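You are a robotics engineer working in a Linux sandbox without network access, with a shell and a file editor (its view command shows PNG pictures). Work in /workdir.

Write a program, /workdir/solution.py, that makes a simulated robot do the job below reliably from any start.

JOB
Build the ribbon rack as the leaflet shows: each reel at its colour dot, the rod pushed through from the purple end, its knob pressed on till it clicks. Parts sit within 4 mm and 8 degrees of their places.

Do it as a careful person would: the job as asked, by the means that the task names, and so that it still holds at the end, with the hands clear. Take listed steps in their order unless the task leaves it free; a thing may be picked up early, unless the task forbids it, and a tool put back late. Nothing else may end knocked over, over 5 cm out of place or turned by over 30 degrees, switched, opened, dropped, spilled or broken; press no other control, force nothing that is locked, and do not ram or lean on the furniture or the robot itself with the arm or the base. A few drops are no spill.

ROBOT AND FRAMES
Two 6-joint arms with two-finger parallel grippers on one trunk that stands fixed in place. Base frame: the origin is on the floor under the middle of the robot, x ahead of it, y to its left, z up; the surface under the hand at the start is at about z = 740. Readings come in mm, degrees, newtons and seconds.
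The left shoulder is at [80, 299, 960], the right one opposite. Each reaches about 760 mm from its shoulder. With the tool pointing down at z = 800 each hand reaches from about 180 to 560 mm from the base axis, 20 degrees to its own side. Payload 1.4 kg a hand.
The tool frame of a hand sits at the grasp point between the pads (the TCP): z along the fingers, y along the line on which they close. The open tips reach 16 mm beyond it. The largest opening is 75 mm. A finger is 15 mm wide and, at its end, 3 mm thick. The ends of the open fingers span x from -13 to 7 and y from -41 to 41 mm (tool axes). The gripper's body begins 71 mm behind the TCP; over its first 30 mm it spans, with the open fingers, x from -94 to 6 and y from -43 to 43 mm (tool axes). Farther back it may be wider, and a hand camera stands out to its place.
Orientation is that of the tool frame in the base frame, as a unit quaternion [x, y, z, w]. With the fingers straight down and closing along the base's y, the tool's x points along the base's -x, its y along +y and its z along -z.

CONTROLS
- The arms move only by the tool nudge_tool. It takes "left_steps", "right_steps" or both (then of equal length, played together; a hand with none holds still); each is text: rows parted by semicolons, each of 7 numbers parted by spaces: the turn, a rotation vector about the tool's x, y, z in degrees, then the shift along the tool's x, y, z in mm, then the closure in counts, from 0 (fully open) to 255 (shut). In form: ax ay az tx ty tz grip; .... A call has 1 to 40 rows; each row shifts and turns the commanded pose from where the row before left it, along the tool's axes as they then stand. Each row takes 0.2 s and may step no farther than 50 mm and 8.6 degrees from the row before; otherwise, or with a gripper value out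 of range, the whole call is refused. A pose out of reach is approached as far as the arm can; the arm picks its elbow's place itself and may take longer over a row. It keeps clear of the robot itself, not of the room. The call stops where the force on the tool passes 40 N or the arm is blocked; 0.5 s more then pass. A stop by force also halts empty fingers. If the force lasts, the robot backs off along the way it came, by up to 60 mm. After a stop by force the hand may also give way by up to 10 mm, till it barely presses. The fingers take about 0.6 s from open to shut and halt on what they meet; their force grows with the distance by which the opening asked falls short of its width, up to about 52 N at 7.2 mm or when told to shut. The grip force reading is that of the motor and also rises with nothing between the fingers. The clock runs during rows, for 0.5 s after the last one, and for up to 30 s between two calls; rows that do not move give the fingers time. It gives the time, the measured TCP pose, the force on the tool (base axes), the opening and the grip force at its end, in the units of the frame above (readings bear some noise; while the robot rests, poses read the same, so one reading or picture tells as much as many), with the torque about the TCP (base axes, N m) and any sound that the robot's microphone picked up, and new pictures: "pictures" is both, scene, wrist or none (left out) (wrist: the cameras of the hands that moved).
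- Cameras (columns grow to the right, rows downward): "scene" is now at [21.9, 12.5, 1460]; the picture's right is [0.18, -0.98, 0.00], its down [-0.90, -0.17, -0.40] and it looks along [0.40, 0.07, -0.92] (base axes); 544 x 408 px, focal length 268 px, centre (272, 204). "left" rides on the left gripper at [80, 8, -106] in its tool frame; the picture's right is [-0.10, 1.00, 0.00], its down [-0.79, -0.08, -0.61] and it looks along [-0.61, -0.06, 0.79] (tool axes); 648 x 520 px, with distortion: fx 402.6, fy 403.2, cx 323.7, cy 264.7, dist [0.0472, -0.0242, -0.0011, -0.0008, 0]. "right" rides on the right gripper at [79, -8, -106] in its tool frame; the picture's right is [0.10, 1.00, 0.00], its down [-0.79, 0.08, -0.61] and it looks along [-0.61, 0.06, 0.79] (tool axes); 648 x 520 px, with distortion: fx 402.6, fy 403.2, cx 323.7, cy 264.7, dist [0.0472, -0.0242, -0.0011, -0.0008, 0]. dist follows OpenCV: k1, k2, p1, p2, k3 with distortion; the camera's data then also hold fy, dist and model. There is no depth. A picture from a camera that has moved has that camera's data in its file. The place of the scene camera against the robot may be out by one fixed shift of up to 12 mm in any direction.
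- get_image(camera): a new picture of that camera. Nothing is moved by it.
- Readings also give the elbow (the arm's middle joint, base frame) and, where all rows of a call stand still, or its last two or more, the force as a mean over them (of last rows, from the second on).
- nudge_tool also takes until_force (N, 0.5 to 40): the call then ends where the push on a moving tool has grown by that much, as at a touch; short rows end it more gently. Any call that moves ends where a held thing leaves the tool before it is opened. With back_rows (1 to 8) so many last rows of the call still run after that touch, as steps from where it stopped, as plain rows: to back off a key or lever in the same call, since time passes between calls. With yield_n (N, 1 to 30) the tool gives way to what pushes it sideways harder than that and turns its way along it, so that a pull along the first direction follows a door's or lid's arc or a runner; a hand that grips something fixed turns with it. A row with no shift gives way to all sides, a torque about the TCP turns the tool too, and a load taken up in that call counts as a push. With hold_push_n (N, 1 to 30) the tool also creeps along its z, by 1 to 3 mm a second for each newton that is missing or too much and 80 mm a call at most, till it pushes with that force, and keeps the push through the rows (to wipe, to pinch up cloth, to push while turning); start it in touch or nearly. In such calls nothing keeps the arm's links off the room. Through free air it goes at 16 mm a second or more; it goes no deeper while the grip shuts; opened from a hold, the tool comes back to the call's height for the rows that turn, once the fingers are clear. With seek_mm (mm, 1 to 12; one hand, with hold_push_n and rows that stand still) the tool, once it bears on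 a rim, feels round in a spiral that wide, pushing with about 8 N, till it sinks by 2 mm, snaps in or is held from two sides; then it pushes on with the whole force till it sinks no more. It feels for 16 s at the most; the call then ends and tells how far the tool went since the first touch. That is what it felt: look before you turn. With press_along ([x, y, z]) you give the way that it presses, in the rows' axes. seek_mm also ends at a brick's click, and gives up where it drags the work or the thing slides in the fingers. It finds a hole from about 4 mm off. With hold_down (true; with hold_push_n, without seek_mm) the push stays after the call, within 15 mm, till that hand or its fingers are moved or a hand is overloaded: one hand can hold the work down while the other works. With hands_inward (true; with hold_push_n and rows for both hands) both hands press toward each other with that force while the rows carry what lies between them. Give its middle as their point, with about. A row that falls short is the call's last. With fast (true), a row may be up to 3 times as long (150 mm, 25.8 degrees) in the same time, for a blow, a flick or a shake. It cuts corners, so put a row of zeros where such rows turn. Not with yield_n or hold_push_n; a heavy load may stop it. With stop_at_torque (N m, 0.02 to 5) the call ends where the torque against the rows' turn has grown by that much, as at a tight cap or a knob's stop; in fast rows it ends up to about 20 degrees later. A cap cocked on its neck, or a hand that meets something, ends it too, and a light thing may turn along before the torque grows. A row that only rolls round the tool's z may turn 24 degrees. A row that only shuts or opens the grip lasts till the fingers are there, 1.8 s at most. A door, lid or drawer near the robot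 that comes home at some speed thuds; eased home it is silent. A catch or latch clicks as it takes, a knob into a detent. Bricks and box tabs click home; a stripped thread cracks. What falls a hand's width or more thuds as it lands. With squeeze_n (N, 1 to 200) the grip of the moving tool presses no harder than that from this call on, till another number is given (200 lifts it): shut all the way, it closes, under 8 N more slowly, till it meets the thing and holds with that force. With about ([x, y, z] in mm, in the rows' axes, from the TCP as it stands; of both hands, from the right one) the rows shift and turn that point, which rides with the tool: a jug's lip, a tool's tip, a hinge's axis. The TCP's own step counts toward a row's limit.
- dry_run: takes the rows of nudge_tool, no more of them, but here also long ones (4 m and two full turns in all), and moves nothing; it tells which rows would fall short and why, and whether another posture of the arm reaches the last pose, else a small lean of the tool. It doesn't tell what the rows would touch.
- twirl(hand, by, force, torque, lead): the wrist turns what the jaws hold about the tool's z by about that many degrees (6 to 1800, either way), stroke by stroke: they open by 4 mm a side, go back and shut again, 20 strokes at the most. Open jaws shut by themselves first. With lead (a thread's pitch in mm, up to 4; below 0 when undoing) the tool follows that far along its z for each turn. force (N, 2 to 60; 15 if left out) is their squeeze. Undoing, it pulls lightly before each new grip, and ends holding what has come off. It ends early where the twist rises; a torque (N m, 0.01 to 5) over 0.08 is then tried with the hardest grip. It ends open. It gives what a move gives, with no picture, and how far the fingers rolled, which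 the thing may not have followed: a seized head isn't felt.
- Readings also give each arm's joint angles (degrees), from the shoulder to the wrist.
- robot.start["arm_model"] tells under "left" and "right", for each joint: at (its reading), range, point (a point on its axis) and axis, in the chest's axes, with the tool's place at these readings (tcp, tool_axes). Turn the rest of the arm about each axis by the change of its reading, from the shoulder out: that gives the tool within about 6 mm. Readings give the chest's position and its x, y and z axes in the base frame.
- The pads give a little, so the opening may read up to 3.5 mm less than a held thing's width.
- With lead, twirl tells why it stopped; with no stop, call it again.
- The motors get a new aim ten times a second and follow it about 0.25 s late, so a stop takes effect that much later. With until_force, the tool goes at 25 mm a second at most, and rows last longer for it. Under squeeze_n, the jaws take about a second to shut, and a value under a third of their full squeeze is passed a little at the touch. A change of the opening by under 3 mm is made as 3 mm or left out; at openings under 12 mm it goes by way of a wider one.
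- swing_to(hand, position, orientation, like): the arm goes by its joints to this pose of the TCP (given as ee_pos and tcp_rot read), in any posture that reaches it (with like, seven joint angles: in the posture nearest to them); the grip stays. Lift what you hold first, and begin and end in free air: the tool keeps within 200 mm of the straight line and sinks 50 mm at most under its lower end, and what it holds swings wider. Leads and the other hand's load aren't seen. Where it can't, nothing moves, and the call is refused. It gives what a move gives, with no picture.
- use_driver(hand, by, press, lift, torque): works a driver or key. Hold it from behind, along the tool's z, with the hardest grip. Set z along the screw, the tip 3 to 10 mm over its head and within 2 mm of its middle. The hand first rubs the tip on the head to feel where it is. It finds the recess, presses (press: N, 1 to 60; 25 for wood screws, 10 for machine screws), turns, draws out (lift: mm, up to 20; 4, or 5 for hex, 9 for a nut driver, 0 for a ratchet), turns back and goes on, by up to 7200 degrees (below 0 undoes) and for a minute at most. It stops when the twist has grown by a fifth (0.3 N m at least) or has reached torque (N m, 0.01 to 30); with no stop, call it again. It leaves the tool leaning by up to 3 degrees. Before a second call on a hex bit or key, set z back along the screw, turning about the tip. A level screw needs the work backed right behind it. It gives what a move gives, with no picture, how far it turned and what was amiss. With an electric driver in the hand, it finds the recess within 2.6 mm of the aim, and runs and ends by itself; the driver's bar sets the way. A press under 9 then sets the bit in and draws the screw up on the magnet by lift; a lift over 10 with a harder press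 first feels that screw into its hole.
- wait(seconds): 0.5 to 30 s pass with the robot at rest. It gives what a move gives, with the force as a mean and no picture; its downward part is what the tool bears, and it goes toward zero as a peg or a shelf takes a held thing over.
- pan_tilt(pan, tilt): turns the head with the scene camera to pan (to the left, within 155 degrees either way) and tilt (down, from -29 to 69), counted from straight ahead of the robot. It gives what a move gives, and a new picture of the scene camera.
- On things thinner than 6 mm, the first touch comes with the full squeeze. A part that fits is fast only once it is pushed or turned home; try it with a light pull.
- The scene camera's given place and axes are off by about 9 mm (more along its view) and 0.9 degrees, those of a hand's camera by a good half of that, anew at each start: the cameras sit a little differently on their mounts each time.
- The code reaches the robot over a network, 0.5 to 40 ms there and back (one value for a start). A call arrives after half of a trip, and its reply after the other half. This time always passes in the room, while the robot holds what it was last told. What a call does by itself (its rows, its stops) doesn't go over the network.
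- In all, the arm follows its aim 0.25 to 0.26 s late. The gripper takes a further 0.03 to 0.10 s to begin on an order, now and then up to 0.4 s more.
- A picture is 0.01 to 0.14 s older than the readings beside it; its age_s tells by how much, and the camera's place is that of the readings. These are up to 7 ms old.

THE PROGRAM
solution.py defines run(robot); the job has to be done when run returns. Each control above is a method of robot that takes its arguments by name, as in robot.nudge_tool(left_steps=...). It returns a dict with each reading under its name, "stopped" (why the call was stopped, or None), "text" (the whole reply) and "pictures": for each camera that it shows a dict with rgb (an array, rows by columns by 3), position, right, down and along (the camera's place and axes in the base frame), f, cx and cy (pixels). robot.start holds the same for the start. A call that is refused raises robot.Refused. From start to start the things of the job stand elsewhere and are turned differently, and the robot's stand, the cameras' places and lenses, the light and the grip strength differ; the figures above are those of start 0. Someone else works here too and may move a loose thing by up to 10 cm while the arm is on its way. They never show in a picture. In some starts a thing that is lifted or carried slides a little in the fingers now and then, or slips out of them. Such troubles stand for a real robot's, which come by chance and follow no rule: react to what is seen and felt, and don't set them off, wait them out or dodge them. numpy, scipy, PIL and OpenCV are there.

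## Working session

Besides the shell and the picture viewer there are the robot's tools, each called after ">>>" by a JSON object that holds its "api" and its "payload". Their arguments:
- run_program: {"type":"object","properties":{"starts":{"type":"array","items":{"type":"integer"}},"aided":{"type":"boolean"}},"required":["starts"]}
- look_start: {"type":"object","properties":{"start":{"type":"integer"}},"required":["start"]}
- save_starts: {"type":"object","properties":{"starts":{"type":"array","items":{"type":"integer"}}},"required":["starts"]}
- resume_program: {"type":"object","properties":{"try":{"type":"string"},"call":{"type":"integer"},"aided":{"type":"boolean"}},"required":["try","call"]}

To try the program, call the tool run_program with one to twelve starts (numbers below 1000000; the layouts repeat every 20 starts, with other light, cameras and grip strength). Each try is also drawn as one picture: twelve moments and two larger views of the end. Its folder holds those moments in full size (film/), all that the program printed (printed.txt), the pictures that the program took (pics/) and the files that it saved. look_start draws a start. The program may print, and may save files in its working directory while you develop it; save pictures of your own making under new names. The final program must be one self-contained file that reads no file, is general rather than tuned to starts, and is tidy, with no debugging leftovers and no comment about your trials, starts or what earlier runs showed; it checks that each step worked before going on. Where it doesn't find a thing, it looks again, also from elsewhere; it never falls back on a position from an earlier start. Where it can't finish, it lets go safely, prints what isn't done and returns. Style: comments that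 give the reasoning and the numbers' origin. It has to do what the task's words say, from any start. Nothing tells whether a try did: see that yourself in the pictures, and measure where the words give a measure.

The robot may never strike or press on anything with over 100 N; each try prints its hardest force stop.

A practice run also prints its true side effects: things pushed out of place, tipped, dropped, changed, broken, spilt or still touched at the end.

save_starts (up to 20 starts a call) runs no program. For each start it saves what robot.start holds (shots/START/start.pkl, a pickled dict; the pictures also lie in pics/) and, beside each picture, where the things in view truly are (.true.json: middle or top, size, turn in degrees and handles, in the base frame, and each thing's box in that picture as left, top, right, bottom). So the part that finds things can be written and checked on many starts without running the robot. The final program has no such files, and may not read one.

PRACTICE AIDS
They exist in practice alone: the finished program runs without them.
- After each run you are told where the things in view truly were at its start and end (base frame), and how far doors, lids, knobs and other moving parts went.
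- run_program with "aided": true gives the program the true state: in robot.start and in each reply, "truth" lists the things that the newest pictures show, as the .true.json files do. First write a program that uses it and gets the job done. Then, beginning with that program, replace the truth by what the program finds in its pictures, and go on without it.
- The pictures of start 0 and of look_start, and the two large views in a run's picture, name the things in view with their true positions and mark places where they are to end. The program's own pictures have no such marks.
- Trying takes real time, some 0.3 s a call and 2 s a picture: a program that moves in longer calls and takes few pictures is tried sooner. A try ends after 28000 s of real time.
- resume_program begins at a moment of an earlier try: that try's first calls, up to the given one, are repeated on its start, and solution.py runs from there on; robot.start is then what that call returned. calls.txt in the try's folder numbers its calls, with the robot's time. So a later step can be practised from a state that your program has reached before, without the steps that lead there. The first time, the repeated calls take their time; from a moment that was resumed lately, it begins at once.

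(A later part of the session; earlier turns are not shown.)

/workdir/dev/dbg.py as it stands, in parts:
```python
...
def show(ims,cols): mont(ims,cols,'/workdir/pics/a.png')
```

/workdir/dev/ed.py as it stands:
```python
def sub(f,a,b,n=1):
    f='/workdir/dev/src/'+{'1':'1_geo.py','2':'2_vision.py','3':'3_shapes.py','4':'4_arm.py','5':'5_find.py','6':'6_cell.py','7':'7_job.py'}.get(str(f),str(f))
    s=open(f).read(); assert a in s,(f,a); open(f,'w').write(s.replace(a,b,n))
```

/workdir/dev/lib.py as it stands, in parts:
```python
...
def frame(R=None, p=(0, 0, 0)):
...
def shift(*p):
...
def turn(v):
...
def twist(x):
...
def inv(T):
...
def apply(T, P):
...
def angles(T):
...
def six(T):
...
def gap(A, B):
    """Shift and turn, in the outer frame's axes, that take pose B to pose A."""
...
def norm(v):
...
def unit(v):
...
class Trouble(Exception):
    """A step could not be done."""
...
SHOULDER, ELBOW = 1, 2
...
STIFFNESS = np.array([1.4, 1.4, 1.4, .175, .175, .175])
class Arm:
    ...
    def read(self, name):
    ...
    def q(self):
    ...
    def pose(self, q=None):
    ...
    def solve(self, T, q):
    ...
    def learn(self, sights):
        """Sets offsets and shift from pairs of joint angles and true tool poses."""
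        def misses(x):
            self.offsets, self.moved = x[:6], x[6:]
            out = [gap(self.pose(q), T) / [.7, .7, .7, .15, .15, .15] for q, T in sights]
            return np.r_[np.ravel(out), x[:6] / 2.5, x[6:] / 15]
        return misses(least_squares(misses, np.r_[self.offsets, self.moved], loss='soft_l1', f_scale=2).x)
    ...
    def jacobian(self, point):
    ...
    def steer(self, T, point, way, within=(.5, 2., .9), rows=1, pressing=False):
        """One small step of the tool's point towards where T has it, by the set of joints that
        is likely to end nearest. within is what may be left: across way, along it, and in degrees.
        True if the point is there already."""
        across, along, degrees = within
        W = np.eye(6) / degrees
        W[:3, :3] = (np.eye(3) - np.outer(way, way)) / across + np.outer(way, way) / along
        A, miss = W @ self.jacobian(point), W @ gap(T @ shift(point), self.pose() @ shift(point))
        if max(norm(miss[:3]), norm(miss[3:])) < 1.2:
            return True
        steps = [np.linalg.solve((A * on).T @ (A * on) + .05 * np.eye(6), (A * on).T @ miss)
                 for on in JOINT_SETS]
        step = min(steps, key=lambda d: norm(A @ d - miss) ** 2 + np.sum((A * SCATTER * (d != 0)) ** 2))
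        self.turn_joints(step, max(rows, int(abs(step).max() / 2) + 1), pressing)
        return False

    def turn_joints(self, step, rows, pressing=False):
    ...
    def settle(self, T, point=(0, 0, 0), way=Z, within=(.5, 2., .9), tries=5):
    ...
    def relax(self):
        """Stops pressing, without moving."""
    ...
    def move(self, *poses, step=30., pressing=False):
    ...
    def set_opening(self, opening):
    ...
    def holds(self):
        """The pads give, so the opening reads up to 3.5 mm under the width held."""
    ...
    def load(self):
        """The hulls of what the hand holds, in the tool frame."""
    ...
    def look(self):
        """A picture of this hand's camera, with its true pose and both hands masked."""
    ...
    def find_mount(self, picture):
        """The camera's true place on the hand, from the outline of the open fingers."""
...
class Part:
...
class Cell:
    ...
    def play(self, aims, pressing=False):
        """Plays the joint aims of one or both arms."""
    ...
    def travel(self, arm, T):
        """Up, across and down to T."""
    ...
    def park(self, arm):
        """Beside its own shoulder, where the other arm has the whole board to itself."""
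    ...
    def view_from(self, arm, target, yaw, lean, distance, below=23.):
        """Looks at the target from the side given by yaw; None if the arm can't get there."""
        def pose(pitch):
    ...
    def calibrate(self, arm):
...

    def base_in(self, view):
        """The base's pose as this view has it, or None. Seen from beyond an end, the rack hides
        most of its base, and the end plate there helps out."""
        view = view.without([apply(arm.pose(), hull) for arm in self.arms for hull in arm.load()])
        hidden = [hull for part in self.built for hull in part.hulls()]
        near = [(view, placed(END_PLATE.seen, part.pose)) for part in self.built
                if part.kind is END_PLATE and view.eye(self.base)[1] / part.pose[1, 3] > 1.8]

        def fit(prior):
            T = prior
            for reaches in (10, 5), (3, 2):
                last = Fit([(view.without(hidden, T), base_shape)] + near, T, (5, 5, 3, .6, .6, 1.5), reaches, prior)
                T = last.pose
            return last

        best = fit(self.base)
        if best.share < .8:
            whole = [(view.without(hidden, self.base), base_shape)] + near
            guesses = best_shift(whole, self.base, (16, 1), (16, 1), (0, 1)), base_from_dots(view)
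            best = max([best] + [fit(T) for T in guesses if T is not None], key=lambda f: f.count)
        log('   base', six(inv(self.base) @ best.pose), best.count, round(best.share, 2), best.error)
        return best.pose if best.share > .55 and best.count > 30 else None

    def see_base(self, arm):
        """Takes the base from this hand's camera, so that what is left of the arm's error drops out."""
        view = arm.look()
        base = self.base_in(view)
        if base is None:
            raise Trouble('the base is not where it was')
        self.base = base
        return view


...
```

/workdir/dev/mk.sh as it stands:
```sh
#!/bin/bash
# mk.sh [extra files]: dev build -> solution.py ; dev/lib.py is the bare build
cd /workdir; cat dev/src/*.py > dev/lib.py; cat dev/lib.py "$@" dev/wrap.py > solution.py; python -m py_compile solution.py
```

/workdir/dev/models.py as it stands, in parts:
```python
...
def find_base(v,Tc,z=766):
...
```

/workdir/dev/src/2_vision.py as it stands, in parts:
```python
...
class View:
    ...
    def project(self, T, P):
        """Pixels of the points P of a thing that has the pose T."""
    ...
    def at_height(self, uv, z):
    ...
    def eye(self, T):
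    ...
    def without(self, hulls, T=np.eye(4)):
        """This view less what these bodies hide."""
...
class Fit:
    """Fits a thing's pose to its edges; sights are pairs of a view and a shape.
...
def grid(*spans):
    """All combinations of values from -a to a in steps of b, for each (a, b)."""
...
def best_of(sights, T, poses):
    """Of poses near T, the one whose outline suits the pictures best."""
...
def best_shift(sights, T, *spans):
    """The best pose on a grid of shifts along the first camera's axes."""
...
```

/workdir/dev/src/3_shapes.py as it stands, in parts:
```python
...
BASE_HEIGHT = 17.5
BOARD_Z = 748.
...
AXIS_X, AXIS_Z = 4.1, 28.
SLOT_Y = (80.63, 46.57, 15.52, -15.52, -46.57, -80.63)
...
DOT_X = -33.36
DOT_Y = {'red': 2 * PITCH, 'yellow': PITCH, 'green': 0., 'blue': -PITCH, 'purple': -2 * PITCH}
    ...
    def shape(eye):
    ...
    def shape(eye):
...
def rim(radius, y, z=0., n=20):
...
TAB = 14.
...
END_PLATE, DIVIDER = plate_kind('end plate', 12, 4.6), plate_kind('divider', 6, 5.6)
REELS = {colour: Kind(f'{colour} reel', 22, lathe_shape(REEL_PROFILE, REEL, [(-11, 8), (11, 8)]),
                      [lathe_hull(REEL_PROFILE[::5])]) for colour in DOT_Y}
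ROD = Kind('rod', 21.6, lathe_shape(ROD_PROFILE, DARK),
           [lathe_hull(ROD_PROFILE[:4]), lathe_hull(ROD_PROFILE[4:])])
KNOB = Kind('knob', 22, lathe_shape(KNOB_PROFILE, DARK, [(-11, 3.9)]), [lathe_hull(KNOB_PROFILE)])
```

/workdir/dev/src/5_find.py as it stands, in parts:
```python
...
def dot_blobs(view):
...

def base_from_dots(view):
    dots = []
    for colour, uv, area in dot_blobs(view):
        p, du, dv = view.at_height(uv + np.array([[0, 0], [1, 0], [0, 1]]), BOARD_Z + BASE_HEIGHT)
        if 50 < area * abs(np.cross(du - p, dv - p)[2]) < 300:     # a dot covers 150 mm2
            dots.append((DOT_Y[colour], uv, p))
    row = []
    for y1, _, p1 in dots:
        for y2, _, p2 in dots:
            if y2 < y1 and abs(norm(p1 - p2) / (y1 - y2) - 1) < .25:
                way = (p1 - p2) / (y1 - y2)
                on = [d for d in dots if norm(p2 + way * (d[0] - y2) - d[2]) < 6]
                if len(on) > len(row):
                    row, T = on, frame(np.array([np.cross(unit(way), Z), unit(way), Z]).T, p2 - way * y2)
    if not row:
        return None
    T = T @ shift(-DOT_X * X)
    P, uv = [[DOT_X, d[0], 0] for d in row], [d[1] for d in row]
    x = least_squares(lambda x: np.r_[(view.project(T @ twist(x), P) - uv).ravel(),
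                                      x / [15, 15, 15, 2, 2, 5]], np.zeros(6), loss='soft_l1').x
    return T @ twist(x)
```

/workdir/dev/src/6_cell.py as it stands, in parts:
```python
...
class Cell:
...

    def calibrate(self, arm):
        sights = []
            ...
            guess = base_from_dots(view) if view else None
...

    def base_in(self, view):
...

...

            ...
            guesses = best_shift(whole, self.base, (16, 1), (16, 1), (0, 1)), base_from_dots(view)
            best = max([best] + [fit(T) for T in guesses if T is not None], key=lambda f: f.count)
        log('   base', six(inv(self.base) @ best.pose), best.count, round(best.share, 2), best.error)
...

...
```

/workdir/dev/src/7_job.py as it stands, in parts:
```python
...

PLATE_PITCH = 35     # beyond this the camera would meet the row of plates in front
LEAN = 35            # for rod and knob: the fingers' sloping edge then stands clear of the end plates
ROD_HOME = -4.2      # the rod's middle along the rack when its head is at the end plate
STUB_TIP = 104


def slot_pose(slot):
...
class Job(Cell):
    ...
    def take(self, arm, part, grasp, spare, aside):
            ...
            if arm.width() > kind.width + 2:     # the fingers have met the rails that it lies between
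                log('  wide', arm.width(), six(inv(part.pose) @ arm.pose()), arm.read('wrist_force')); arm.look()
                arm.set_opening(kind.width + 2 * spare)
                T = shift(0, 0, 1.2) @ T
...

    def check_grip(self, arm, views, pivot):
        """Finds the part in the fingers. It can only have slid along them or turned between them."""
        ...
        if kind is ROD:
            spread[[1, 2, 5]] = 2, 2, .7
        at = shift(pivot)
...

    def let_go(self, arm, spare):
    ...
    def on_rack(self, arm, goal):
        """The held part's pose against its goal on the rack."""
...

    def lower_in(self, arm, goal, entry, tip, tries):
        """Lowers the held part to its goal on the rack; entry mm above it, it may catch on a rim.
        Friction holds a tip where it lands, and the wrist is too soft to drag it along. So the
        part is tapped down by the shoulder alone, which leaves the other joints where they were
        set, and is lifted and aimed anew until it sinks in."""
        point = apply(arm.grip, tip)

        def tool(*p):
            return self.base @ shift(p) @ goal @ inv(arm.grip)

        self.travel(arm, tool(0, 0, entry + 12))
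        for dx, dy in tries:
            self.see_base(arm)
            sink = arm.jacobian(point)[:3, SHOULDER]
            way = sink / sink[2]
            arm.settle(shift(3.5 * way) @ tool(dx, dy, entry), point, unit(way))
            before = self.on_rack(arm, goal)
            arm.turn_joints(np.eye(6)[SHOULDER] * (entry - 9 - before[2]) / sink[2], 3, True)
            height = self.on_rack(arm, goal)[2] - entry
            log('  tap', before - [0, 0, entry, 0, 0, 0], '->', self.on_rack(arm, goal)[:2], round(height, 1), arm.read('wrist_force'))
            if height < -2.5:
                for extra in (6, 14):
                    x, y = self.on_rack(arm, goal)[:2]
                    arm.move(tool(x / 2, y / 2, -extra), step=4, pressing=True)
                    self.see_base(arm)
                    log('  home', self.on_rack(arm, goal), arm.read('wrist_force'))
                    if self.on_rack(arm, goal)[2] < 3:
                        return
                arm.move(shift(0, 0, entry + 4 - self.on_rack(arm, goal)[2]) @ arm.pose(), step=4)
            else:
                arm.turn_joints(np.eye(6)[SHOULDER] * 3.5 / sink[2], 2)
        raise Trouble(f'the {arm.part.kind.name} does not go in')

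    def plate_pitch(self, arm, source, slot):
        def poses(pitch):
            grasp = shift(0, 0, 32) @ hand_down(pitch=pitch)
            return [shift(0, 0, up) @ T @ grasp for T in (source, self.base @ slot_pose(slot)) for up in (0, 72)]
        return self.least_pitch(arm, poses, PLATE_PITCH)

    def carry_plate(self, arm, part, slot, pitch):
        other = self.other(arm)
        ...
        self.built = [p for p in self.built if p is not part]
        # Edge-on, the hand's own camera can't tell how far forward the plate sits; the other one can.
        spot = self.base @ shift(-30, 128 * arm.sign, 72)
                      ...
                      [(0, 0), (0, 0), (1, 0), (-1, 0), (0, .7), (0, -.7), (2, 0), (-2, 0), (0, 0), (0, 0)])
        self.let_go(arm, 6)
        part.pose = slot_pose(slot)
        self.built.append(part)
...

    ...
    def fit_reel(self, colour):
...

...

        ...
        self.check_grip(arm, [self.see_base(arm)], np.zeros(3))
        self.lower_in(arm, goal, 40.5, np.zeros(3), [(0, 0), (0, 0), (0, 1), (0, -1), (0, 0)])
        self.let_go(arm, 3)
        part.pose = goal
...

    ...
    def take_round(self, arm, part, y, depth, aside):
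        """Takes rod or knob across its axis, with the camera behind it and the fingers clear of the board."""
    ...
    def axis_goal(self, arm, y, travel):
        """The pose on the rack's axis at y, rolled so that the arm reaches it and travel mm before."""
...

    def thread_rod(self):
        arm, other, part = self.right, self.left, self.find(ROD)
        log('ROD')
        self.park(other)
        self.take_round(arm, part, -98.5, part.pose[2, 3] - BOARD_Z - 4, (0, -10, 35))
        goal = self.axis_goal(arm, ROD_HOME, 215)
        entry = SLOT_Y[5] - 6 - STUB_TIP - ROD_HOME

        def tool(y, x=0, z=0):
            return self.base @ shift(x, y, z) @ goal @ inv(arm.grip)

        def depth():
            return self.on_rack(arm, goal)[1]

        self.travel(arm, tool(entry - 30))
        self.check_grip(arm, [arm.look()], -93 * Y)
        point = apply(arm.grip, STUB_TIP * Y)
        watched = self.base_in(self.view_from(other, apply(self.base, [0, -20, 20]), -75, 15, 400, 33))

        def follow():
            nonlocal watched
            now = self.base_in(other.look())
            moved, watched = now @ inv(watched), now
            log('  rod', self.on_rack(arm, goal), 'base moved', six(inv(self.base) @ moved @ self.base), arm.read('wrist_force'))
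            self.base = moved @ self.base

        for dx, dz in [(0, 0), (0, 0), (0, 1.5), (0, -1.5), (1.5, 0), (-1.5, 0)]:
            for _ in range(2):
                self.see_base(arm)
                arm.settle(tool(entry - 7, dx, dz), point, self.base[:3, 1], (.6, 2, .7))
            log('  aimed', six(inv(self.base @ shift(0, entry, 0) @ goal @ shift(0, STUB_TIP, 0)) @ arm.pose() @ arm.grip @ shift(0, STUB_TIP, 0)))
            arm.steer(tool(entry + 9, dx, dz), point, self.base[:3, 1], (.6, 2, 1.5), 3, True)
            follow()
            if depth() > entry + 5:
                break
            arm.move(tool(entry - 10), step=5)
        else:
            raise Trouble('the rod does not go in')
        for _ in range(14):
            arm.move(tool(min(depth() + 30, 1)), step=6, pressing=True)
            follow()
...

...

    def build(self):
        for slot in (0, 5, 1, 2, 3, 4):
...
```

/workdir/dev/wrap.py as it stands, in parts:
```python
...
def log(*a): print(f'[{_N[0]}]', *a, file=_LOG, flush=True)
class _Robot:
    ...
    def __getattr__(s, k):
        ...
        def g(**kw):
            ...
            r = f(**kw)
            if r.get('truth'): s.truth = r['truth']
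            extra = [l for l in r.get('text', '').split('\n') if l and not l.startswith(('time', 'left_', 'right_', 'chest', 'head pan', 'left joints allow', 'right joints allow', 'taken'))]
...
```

```bash
cd /workdir; cp -r dev/src dev/src_ctx3; python - <<'P'
import sys; sys.path.insert(0,'/workdir/dev')
from ed import sub
import re
s=open('dev/src/7_job.py').read()
a=s.index("    def lower_in(self"); b=s.index("    def plate_pitch(self")
s=s[:a]+'''    def lower_in(self, arm, goal, entry, tip, tries):
        """Lowers the held part to its goal on the rack; entry mm above it, it may catch on a rim.
        Friction holds a tip where it lands, and the wrist is too soft to drag it along. So the
        part is tapped down by the shoulder alone, which leaves the other joints where they were
        set, and is lifted and aimed anew until it sinks in. True if it has."""
        point, rim_at = apply(arm.grip, tip), entry

        def tool(*p):
            return self.base @ shift(p) @ goal @ inv(arm.grip)

        def height():
            return self.on_rack(arm, goal)[2] - rim_at

        def stroke(mm):
            arm.turn_joints(np.eye(6)[SHOULDER] * mm / sink[2], 3, mm < 0)

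        def come_down():
            """Straight down from over the rails, which stand 9 mm high beside the slots."""
            arm.move(tool(0, 0, entry + 16), step=8)
            self.see_base(arm)
            arm.settle(tool(0, 0, entry + 14), point, within=(1.5, 3, 1.5), tries=3)
            arm.move(tool(0, 0, entry + 5), step=4)

        self.travel(arm, tool(0, 0, entry + 16))
        come_down()
        for dx, dy in tries:
            self.see_base(arm)
            sink = arm.jacobian(point)[:3, SHOULDER]
            way = sink / sink[2]
            aimed = arm.settle(shift(4.5 * way) @ tool(dx, dy, rim_at), point, unit(way), (.5, 1.8, (1.3, 1.3, .8)), 12)
            before = self.on_rack(arm, goal)
            if height() > 7.5 and arm.read('wrist_force')[2] > 2.5:
                log('  stuck', before, arm.read('wrist_force'))
                come_down()
                continue
            stroke(-9 - height())
            if height() > -4 and arm.read('wrist_force')[2] < 3:
                stroke(-5)
            log('  tap', aimed, (dx, dy), before[:3] - [0, 0, rim_at] - way * (before[2] - rim_at), before[2:] - [entry, 0, 0, 0], '->', self.on_rack(arm, goal)[:3] - [0, 0, entry], arm.read('wrist_force'))
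            if height() > -2:
                rim_at = (rim_at + entry + np.clip(height() + rim_at - entry + 1, -1, 3)) / 2
                stroke(4 - height())
                continue
            for extra in (6, 14):
                x, y = self.on_rack(arm, goal)[:2]
                arm.move(tool(x / 2, y / 2, -extra), step=4, pressing=True)
                self.see_base(arm)
                log('  home', self.on_rack(arm, goal), arm.read('wrist_force'))
                if self.on_rack(arm, goal)[2] < 3.5:
                    return True
            arm.move(shift(0, 0, 5 - height()) @ arm.pose(), step=4)
        arm.move(shift(0, 0, 16) @ arm.pose(), step=4)
        return False

'''+s[b:]
a=s.index("        # Edge-on, the hand's own camera"); b=s.index("        self.let_go(arm, 6)\n        part.pose = slot_pose(slot)")
s=s[:a]+'''        for reach in (0, 1, 1.5, 1):
            # Edge-on, the hand's own camera can't tell how far forward the plate sits; the other one can.
            spot = self.base @ shift(-30, 128 * arm.sign, 72)
            self.travel(arm, spot @ inv(arm.grip))
            side = self.view_from(other, spot[:3, 3], -85 * other.sign, 22, 380, 33)
            own = self.see_base(arm)
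            side.pose = self.base @ inv(self.base_in(side)) @ side.pose
            self.check_grip(arm, [own, side], AXIS_Z * Z)
            self.park(other)
            if self.lower_in(arm, slot_pose(slot), TAB, -TAB * Z,
                             np.array([(0, 0), (0, 0), (-1, 0), (1, 0), (0, .5), (0, -.5)]) * max(reach, .6)):
                break
        else:
            raise Trouble(f'the {part.kind.name} does not go in')
'''+s[b:]
s=s.replace('''        self.lower_in(arm, goal, 40.5, np.zeros(3), [(0, 0), (0, 0), (0, 1), (0, -1), (0, 0)])
''','''        if not self.lower_in(arm, goal, 38, np.zeros(3), [(0, 0), (0, -1), (0, 1), (0, 0), (0, -2), (0, 2)] * 2):
            raise Trouble(f'the {colour} reel does not go in')
''')
s=s.replace("PLATE_PITCH = 35 ","PLATE_PITCH = 30 ")
a=s.index("    def thread_rod(self)"); b=s.index("    def build(self)")
s=s[:a]+'''    def thread_rod(self):
        arm, other, part = self.right, self.left, self.find(ROD)
        log('ROD')
        self.park(other)
        self.take_round(arm, part, -98.5, part.pose[2, 3] - BOARD_Z - 4, (0, -10, 35))
        goal = self.axis_goal(arm, ROD_HOME, 215)
        entry = SLOT_Y[5] - 6 - STUB_TIP - ROD_HOME

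        def tool(y, x=0, z=0):
            return self.base @ shift(x, y, z) @ goal @ inv(arm.grip)

        def depth():
            return self.on_rack(arm, goal)[1]

        self.travel(arm, tool(entry - 30))
        self.check_grip(arm, [arm.look()], -93 * Y)
        point = apply(arm.grip, STUB_TIP * Y)
        watched = self.base_in(self.view_from(other, apply(self.base, [0, -20, 20]), -75, 15, 400, 33))

        def follow():
            """The base is loose. The other hand's camera tells whether the rod has pushed it along."""
            nonlocal watched
            view = other.look()
            now = self.base_in(view, watched)
            moved = six(inv(watched) @ now)
            log('  rod', self.on_rack(arm, goal), 'base moved', moved, arm.read('wrist_force'))
            if norm(moved[[0, 1, 5]]) > 2:
                self.base, watched = self.base @ twist(moved * [1, 1, 0, 0, 0, 1]), now
            return view, now

        for dx, dz in [(0, 0), (0, 0), (0, 1.5), (0, -1.5), (1.5, 0), (-1.5, 0)] * 2:
            for _ in range(2):
                self.see_base(arm, END_ON)
                arm.settle(tool(entry - 8, dx, dz), point, self.base[:3, 1], (.6, 2, .7), 8)
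            log('  aimed', six(inv(self.base @ shift(0, entry, 0) @ goal @ shift(0, STUB_TIP, 0)) @ arm.pose() @ arm.grip @ shift(0, STUB_TIP, 0)))
            arm.steer(tool(entry + 11, dx, dz), point, self.base[:3, 1], (.6, 2, 1.5), 3, True)
            follow()
            if depth() > entry + 6:
                break
            arm.move(tool(entry - 12), step=5)
        else:
            raise Trouble('the rod does not go in')
        aside = np.array([0, 0, .7])
        for _ in range(16):
            was = depth()
            arm.move(tool(min(was + (30 if was < -70 else 18), 5), aside[0], aside[2]), step=6, pressing=True)
            view, base = follow()
            force = arm.read('wrist_force') @ self.base[:3, :3]
            # The holes guide the rod, so the hand gives way to them: 2.5 N stand for about 1 mm.
            aside = np.clip(aside + .4 * (force - np.clip(force, -1, 1)), -4, 4)
            if depth() > -12:
                self.stub = self.find_stub(view, base)
                if self.stub is not None and self.stub > -2:
                    break
            if depth() < was + 5 and depth() > -100:
                self.reseat(arm)
        else:
            raise Trouble('the rod does not go through')
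        self.reseat(arm)
        self.stub = self.find_stub(*follow())

    def find_stub(self, view, base):
        """How far the rod stands from home, by its thin end beyond the red end plate; None if that doesn't show."""
        def tip(eye):
            P, *rest = ROD.shape(eye)
            return tuple(column[P[:, 1] > STUB_TIP - 6] for column in (P, *rest))

        home = base @ shift(AXIS_X, ROD_HOME, AXIS_Z - .5)
        guess = best_of([(view, tip)], home, np.array([home @ shift(x, y - 3, 0) for x, y in grid((1.5, .5), (6, .5))]))
        fit = Fit([(view, tip)], guess, (1, 4, .3, .01, .01, .01), (2, 2))
        log('  stub', six(inv(home) @ fit.pose), fit.count, fit.share, fit.error)
        return six(inv(home) @ fit.pose)[1] if fit.share > .6 else None

    def reseat(self, arm):
        """Lets the rod drop into its holes and takes it again as it lies."""
        arm.relax()
        arm.set_opening(ROD.width + 8)
        arm.set_opening(0)

    def squeeze(self, left_to_go):
        """Both hands press towards each other along the rod, harder step by step, until it clicks.
        The wrists would bend by over 10 degrees under that force, so each motor is aimed ahead by
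        what its share of the load costs it, and by what it has still given way."""
        way = self.base[:3, 1]
        rest = {arm: arm.q() for arm in self.arms}
        extra = {arm: np.zeros(6) for arm in self.arms}
        clicked = False
        for force in np.arange(2, 27, 2.):
            aims, gone = {}, {arm: gap(arm.pose(), arm.pose(rest[arm]))[:3] @ way for arm in self.arms}
            for arm in self.arms:
                J = arm.jacobian(arm.grip[:3, 3])
                along = np.linalg.solve(J, np.r_[way, 0, 0, 0])
                held = rest[arm] + along * (gone[arm] - gone[self.other(arm)]) / 2
                extra[arm] += .5 * (held - arm.q())
                lead = np.degrees(J[:3].T @ way) / 1000 * -arm.sign * force / STIFFNESS
                aim = held + arm.band[:, 0] + lead + extra[arm]
                aims[arm] = [arm.aim + (aim - arm.aim) * s for s in (1 / 3, 2 / 3, 1, 1)]
            self.play(aims, True)
            log('  press', force, round(left_to_go(), 1), *[x for a in self.arms for x in (a.read('wrist_force'), gap(a.pose(), a.pose(rest[a])))])
            clicked = any(sound in self.reading['text'] for sound in ('click', 'snap'))
            if clicked or force >= 8 and left_to_go() > 4:
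                break
        eased = {arm: arm.lead([arm.q()])[0] for arm in self.arms}
        n = int(max(abs(arm.aim - eased[arm]).max() for arm in self.arms) / 1.5) + 1
        self.play({arm: [arm.aim + (eased[arm] - arm.aim) * (i + 1) / n for i in range(n)] for arm in self.arms}, True)
        return clicked

    def press_knob(self):
        arm, back = self.left, self.right
        log('KNOB')
        self.base = self.base_in(arm.look())
        rod_at = back.pose()[:3, 3] - (self.stub or 0) * self.base[:3, 1]
        part = self.find(KNOB)
        self.take_round(arm, part, 4, 5.3, (0, 10, 35))
        goal = self.axis_goal(arm, ROD_HOME + STUB_TIP, 45)

        def rod_y():
            return (back.pose()[:3, 3] - rod_at) @ self.base[:3, 1]

        def tool(y, x=0, z=0):
            return self.base @ shift(x, y + rod_y(), z - .5) @ goal @ inv(arm.grip)

        def left_to_go():
            return self.on_rack(arm, goal)[1] - rod_y()

        self.travel(arm, tool(40))
        self.check_grip(arm, [arm.look()], np.zeros(3))
        point = apply(arm.grip, -11 * Y)
        for dx, dz in [(0, 0), (0, 0), (0, 1.5), (0, -1.5), (1.5, 0), (-1.5, 0)]:
            for _ in range(2):
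                self.see_base(arm, END_ON)
                arm.settle(tool(11 + 5, dx, dz), point, self.base[:3, 1], (.5, 2, .9), 8)
            log('  aimed', self.on_rack(arm, goal), left_to_go())
            for y in 9, 3:
                arm.steer(tool(y, dx, dz), point, self.base[:3, 1], (.5, 2, 1.5), 2, True)
                log('  touched', self.on_rack(arm, goal), left_to_go(), arm.read('wrist_force'), back.read('wrist_force'))
            if self.squeeze(left_to_go):
                break
            arm.move(tool(11 + 9), step=5)
        else:
            raise Trouble('the knob does not click')
        log('  eased', left_to_go())
        for a in self.arms:
            self.let_go(a, 6)
        for a in self.arms:
            a.move(shift(0, 10 * a.sign, 30) @ a.pose(), step=8)

'''+s[b:]
s=s.replace("STUB_TIP = 104\n","STUB_TIP = 104\nEND_ON = (3, 1, 2, .5, .5, 1)\n")
s=s.replace("spread[[1, 2, 5]] = 2, 2, .7","spread[[2, 5]] = 2, .7\n        if kind in (ROD, KNOB):\n            spread[1] = .7")
s=s.replace("; arm.look()\n","\n")
open('dev/src/7_job.py','w').write(s)
sub(4,"        W = np.eye(6) / degrees\n","        W = np.diag(1 / np.r_[1, 1, 1, np.ones(3) * degrees])\n")
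sub(6,"def base_in(self, view):","def base_in(self, view, known=None, spread=(5, 5, 3, .6, .6, 1.5)):")
sub(6,"        view = view.without([apply(arm.pose(), hull)","        known = self.base if known is None else known\n        view = view.without([apply(arm.pose(), hull)")
sub(6,"T, (5, 5, 3, .6, .6, 1.5), reaches, prior)","T, spread, reaches, prior)")
sub(6,"best = fit(self.base)","best = fit(known)")
sub(6,"view.without(hidden, self.base), base_shape)] + near","view.without(hidden, known), base_shape)] + near")
sub(6,"best_shift(whole, self.base,","best_shift(whole, known,")
sub(6,"six(inv(self.base) @ best.pose)","six(inv(known) @ best.pose)")
sub(6,"def see_base(self, arm):","def see_base(self, arm, *spread):")
sub(6,"base = self.base_in(view)\n","base = self.base_in(view, None, *spread)\n")
P
cat >> dev/wrap.py <<'P'
# ---- truth watcher (aided runs)
_SEEN = {}
def _watch(truth):
    j = _JOB[0] if _JOB else None
    for t in truth:
        if 'centre' not in t: continue
        c = np.array(t['centre'], float); old = _SEEN.setdefault(t['name'], [])
        held = None
        if j is not None:
            for a in j.arms:
                if a.part is not None:
                    mid = apply(a.pose() @ a.grip, [0, 0, 0 if a.part.kind.round else 13])
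                    if a.part.kind.name.split()[-1] in t['name'] and norm(mid - c) < 25: held = mid
        if held is not None: log('    T held', t['name'], c - held, t.get('yaw'), t.get('tilt')); continue
        if not any(norm(c - o) < 2.5 for o in old):
            if _N[0] > 45: log('    T new', t['name'], c, t.get('yaw'), t.get('tilt'))
            old.append(c)
P
python - <<'P'
s=open('/workdir/dev/wrap.py').read()
s=s.replace("if r.get('truth'): s.truth = r['truth']","if r.get('truth') and k == 'get_image': s.truth = r['truth']; _watch(s.truth)")
open('/workdir/dev/wrap.py','w').write(s)
P
cat > dev/exp5.py <<'P'
def run(robot):
    job=Job(robot); L,R=job.arms
    b=[t['centre'] for t in robot.start['truth'] if t['name']=='ribbon project board'][0]; b=[b[0]-14,b[1]+15]; job.base=shift(b[0],b[1],765.5)
    _watch(robot.start['truth'])
    for arm in job.arms: log('mount',arm.find_mount(robot.start['pictures'][arm.side]),six(arm.mount))
    for arm in job.arms:
        job.park(job.other(arm)); log('cal',job.calibrate(arm),arm.offsets,arm.moved)
    for arm,ts in ((R,((-30,-250),(110,-60))),(L,((-20,230),(110,120)))):
        job.park(job.other(arm))
        for x,y in ts: job.view_from(arm,np.array([b[0]+x,b[1]+y,760]),0,0,300,18)
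    lay={END_PLATE:[(-81,-255,764),(19,-305,764)],DIVIDER:[(-81,-205,764),(-81,-305,764),(19,-205,764),(19,-255,764)],ROD:[(134,-28,766)],KNOB:[(134,158,759)],
         REELS['purple']:[(-71,180,776)],REELS['red']:[(-71,230,776)],REELS['green']:[(-71,280,776)],REELS['yellow']:[(34,230,776)],REELS['blue']:[(34,280,776)]}
    job.find=lambda k: Part(k,shift(np.array(lay[k].pop(0))+[b[0],b[1],0]))
    steps=[(job.fit_plate,(END_PLATE if s in (0,5) else DIVIDER,s)) for s in (0,5,1,2,3,4)]+[(job.fit_reel,(c,)) for c in DOT_Y]+[(job.thread_rod,()),(job.press_knob,())]
    bad=0
    for f,a in steps:
        try: f(*a)
        except Exception as e:
            log('FAILED',repr(e),_tb.format_exc()[-500:] if not isinstance(e,Trouble) else ''); print('FAILED',f.__name__,repr(e)[:90]); bad+=1
            robot.get_image(camera='scene')
            for arm in job.arms:
                arm.look()
                if arm.part is not None and arm.holds(): return
                arm.part=None; arm.set_opening(60)
                job.travel(arm,shift(0,0,90)@arm.pose()); arm.look(); job.park(arm)
            robot.get_image(camera='scene')
            if bad>2 or f==job.thread_rod: return
    for arm in job.arms: job.park(arm)
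    job.view_from(L,job.base[:3,3],0,25,260)
P
dev/mk.sh dev/exp5.py; python - <<'P'
import pickle
for s in range(20):
    t=pickle.load(open(f'/workdir/shots/{s}/start.pkl','rb'))
    import json,glob
    names=set()
    for f in glob.glob(f'/workdir/shots/{s}/pics/*.true.json'):
        for x in json.load(open(f)):
            if x['name']=='ribbon project board': names.add(tuple(x['centre']))
    print(s,names,end='; ')
P
```

```text
Traceback (most recent call last):
  File "<stdin>", line 8, in <module>
TypeError: string indices must be integers, not 'str'
```

```bash
cd /workdir; python - <<'P'
import json,glob
for s in range(20):
    names=set()
    for f in glob.glob(f'/workdir/shots/{s}/pics/*.true.json'):
        d=json.load(open(f))
        for x in d['things']:
            if x['name'] in('ribbon project board',): names.add(tuple(x['centre']))
    print(s,names,end='; ')
P
grep -n "_watch\|_JOB = " dev/wrap.py
```

```text
0 {(323.0, 20.0, 753.0)}; 1 {(423.0, 70.0, 753.0)}; 2 set(); 3 {(473.0, 20.0, 753.0)}; 4 {(423.0, 20.0, 753.0)}; 5 {(423.0, 70.0, 753.0)}; 6 {(323.0, 70.0, 753.0)}; 7 {(423.0, 20.0, 753.0)}; 8 {(423.0, 20.0, 753.0)}; 9 {(323.0, 70.0, 753.0)}; 10 {(423.0, 70.0, 753.0)}; 11 {(523.0, 20.0, 753.0)}; 12 set(); 13 {(423.0, 70.0, 753.0)}; 14 {(423.0, 70.0, 753.0)}; 15 {(423.0, 20.0, 753.0)}; 16 {(473.0, 70.0, 753.0)}; 17 {(373.0, 70.0, 753.0)}; 18 {(423.0, 20.0, 753.0)}; 19 {(323.0, 20.0, 753.0)}; 14:            if r.get('truth') and k == 'get_image': s.truth = r['truth']; _watch(s.truth)
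49:_STATES = {}; _JOB = []
72:def _watch(truth):
```

```bash
cd /workdir; python - <<'P'
import sys; sys.path.insert(0,'/workdir/dev')
from ed import sub
s=open('dev/src/5_find.py').read()
a=s.index("def base_from_dots")
s=s[:a]+'''def bases_from_dots(view):
    """Rough poses of the base, one for each row of dots in the right order and at the right pitch."""
    dots = []
    for colour, uv, area in dot_blobs(view):
        p, du, dv = view.at_height(uv + np.array([[0, 0], [1, 0], [0, 1]]), BOARD_Z + BASE_HEIGHT)
        if 50 < area * abs(np.cross(du - p, dv - p)[2]) < 300:     # a dot covers 150 mm2
            dots.append((DOT_Y[colour], uv, p))
    rows = {}
    for y1, _, p1 in dots:
        for y2, _, p2 in dots:
            if y2 < y1 and abs(norm(p1 - p2) / (y1 - y2) - 1) < .25:
                way = (p1 - p2) / (y1 - y2)
                row = tuple(i for i, (y, _, p) in enumerate(dots) if norm(p2 + way * (y - y2) - p) < 6)
                rows[row] = frame(np.array([np.cross(unit(way), Z), unit(way), Z]).T, p2 - way * y2)
    for row in sorted(rows, key=len, reverse=True)[:3]:
        T = rows[row] @ shift(-DOT_X * X)
        P, uv = [[DOT_X, dots[i][0], 0] for i in row], [dots[i][1] for i in row]
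        x = least_squares(lambda x: np.r_[(view.project(T @ twist(x), P) - uv).ravel(),
                                          x / [15, 15, 15, 2, 2, 5]], np.zeros(6), loss='soft_l1').x
        yield T @ twist(x)


def bare_base(view):
    """The pose of the empty base, wherever it is in the view, or None."""
    for guess in bases_from_dots(view) if view else ():
        fit = Fit([(view, base_shape)], guess, (20, 20, 20, 5, 5, 5), (20, 12, 6, 3, 2))
        if fit.share > .6 and fit.count > 150 and fit.pose[2, 2] > .96:
            return fit.pose
    return None

'''
open('dev/src/5_find.py','w').write(s)
s=open('dev/src/6_cell.py').read()
a=s.index("    def calibrate(self"); b=s.index("    def base_in(self")
s=s[:a]+'''    def find_base(self, arm):
        for y in 0, 220, -220:
            for x in 370, 520, 230:
                T = bare_base(self.view_from(arm, np.array([x, y, BOARD_Z]), 0, 0, 380))
                if T is not None:
                    return shift(T[0, 3], T[1, 3], BOARD_Z + BASE_HEIGHT) @ turn(angles(T)[2] * Z)
        raise Trouble('the base is nowhere to be seen')

    def calibrate(self, arm):
        sights = []
        for yaw, lean, y, distance in ((10, 15, 0, 360), (-15, 25, 30, 270), (45, 5, -30, 300),
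                                       (85, 20, 0, 280), (75, 40, 30, 390), (30, 30, 20, 240), (0, 5, -40, 230)):
            seen = bare_base(self.view_from(arm, apply(self.base, [0, arm.sign * -y, 0]), -arm.sign * yaw, lean, distance))
            if seen is not None:
                sights.append((arm.q(), self.base @ inv(seen) @ arm.pose()))
                miss = arm.learn(sights)
        log('cal', len(sights), abs(miss[:-9]).reshape(-1, 6).max(1), arm.offsets, arm.moved)
        if len(sights) < 4:
            raise Trouble(f'the {arm.side} camera does not make out the base')

'''+s[b:]
s=s.replace("guesses = best_shift(whole, known, (16, 1), (16, 1), (0, 1)), base_from_dots(view)","guesses = best_shift(whole, known, (16, 1), (16, 1), (0, 1)), *bases_from_dots(view)")
s=s.replace("for T in guesses if T is not None]","for T in guesses]")
open('dev/src/6_cell.py','w').write(s)
sub(4,"x[:6] / 2.5, x[6:] / 15]","x / [4, 2.5, 2.5, 2.5, 2.5, 2.5, 40, 40, 15]]")
s=open('dev/exp5.py').read()
a=s.index("    b=[t["); b=s.index("    for arm,ts in")
s=s[:a]+'''    _watch(robot.start.get('truth',[]))
    for arm in job.arms: log('mount',arm.find_mount(robot.start['pictures'][arm.side]),six(arm.mount))
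    job.park(R); job.base=job.find_base(L); log('base',six(job.base))
    for arm in job.arms:
        job.park(job.other(arm)); job.calibrate(arm)
    tb=_SEEN['rack base'][0]; _W[:]=[shift(tb[0],tb[1],765.5)@inv(job.base)]; log('true base',tb)
'''+s[b:]
s=s.replace("np.array([b[0]+x,b[1]+y,760])","apply(job.base,[x,y,-5])").replace("shift(np.array(lay[k].pop(0))+[b[0],b[1],0]))","B0@shift(np.array(lay[k].pop(0))-[0,0,765.5]))").replace("    job.find=","    B0=job.base.copy()\n    job.find=")
open('dev/exp5.py','w').write(s)
s=open('dev/wrap.py').read()
s=s.replace("_SEEN = {}","_SEEN = {}; _W = [np.eye(4)]").replace("mid = apply(a.pose() @ a.grip,","mid = apply(_W[0] @ a.pose() @ a.grip,")
open('dev/wrap.py','w').write(s)
P
dev/mk.sh dev/exp5.py; grep -n "def view_from" -A12 dev/src/6_cell.py | head -5
```

```text
74:    def view_from(self, arm, target, yaw, lean, distance, below=23.):
75-        """Looks at the target from the side given by yaw; None if the arm can't get there."""
76-        def pose(pitch):
77-            return self.raised(arm, arm.viewpoint(target, hand_down(yaw, lean, pitch), distance, below))
78-        pitch = self.least_pitch(arm, lambda pitch: [pose(pitch)], 30, 8)
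```

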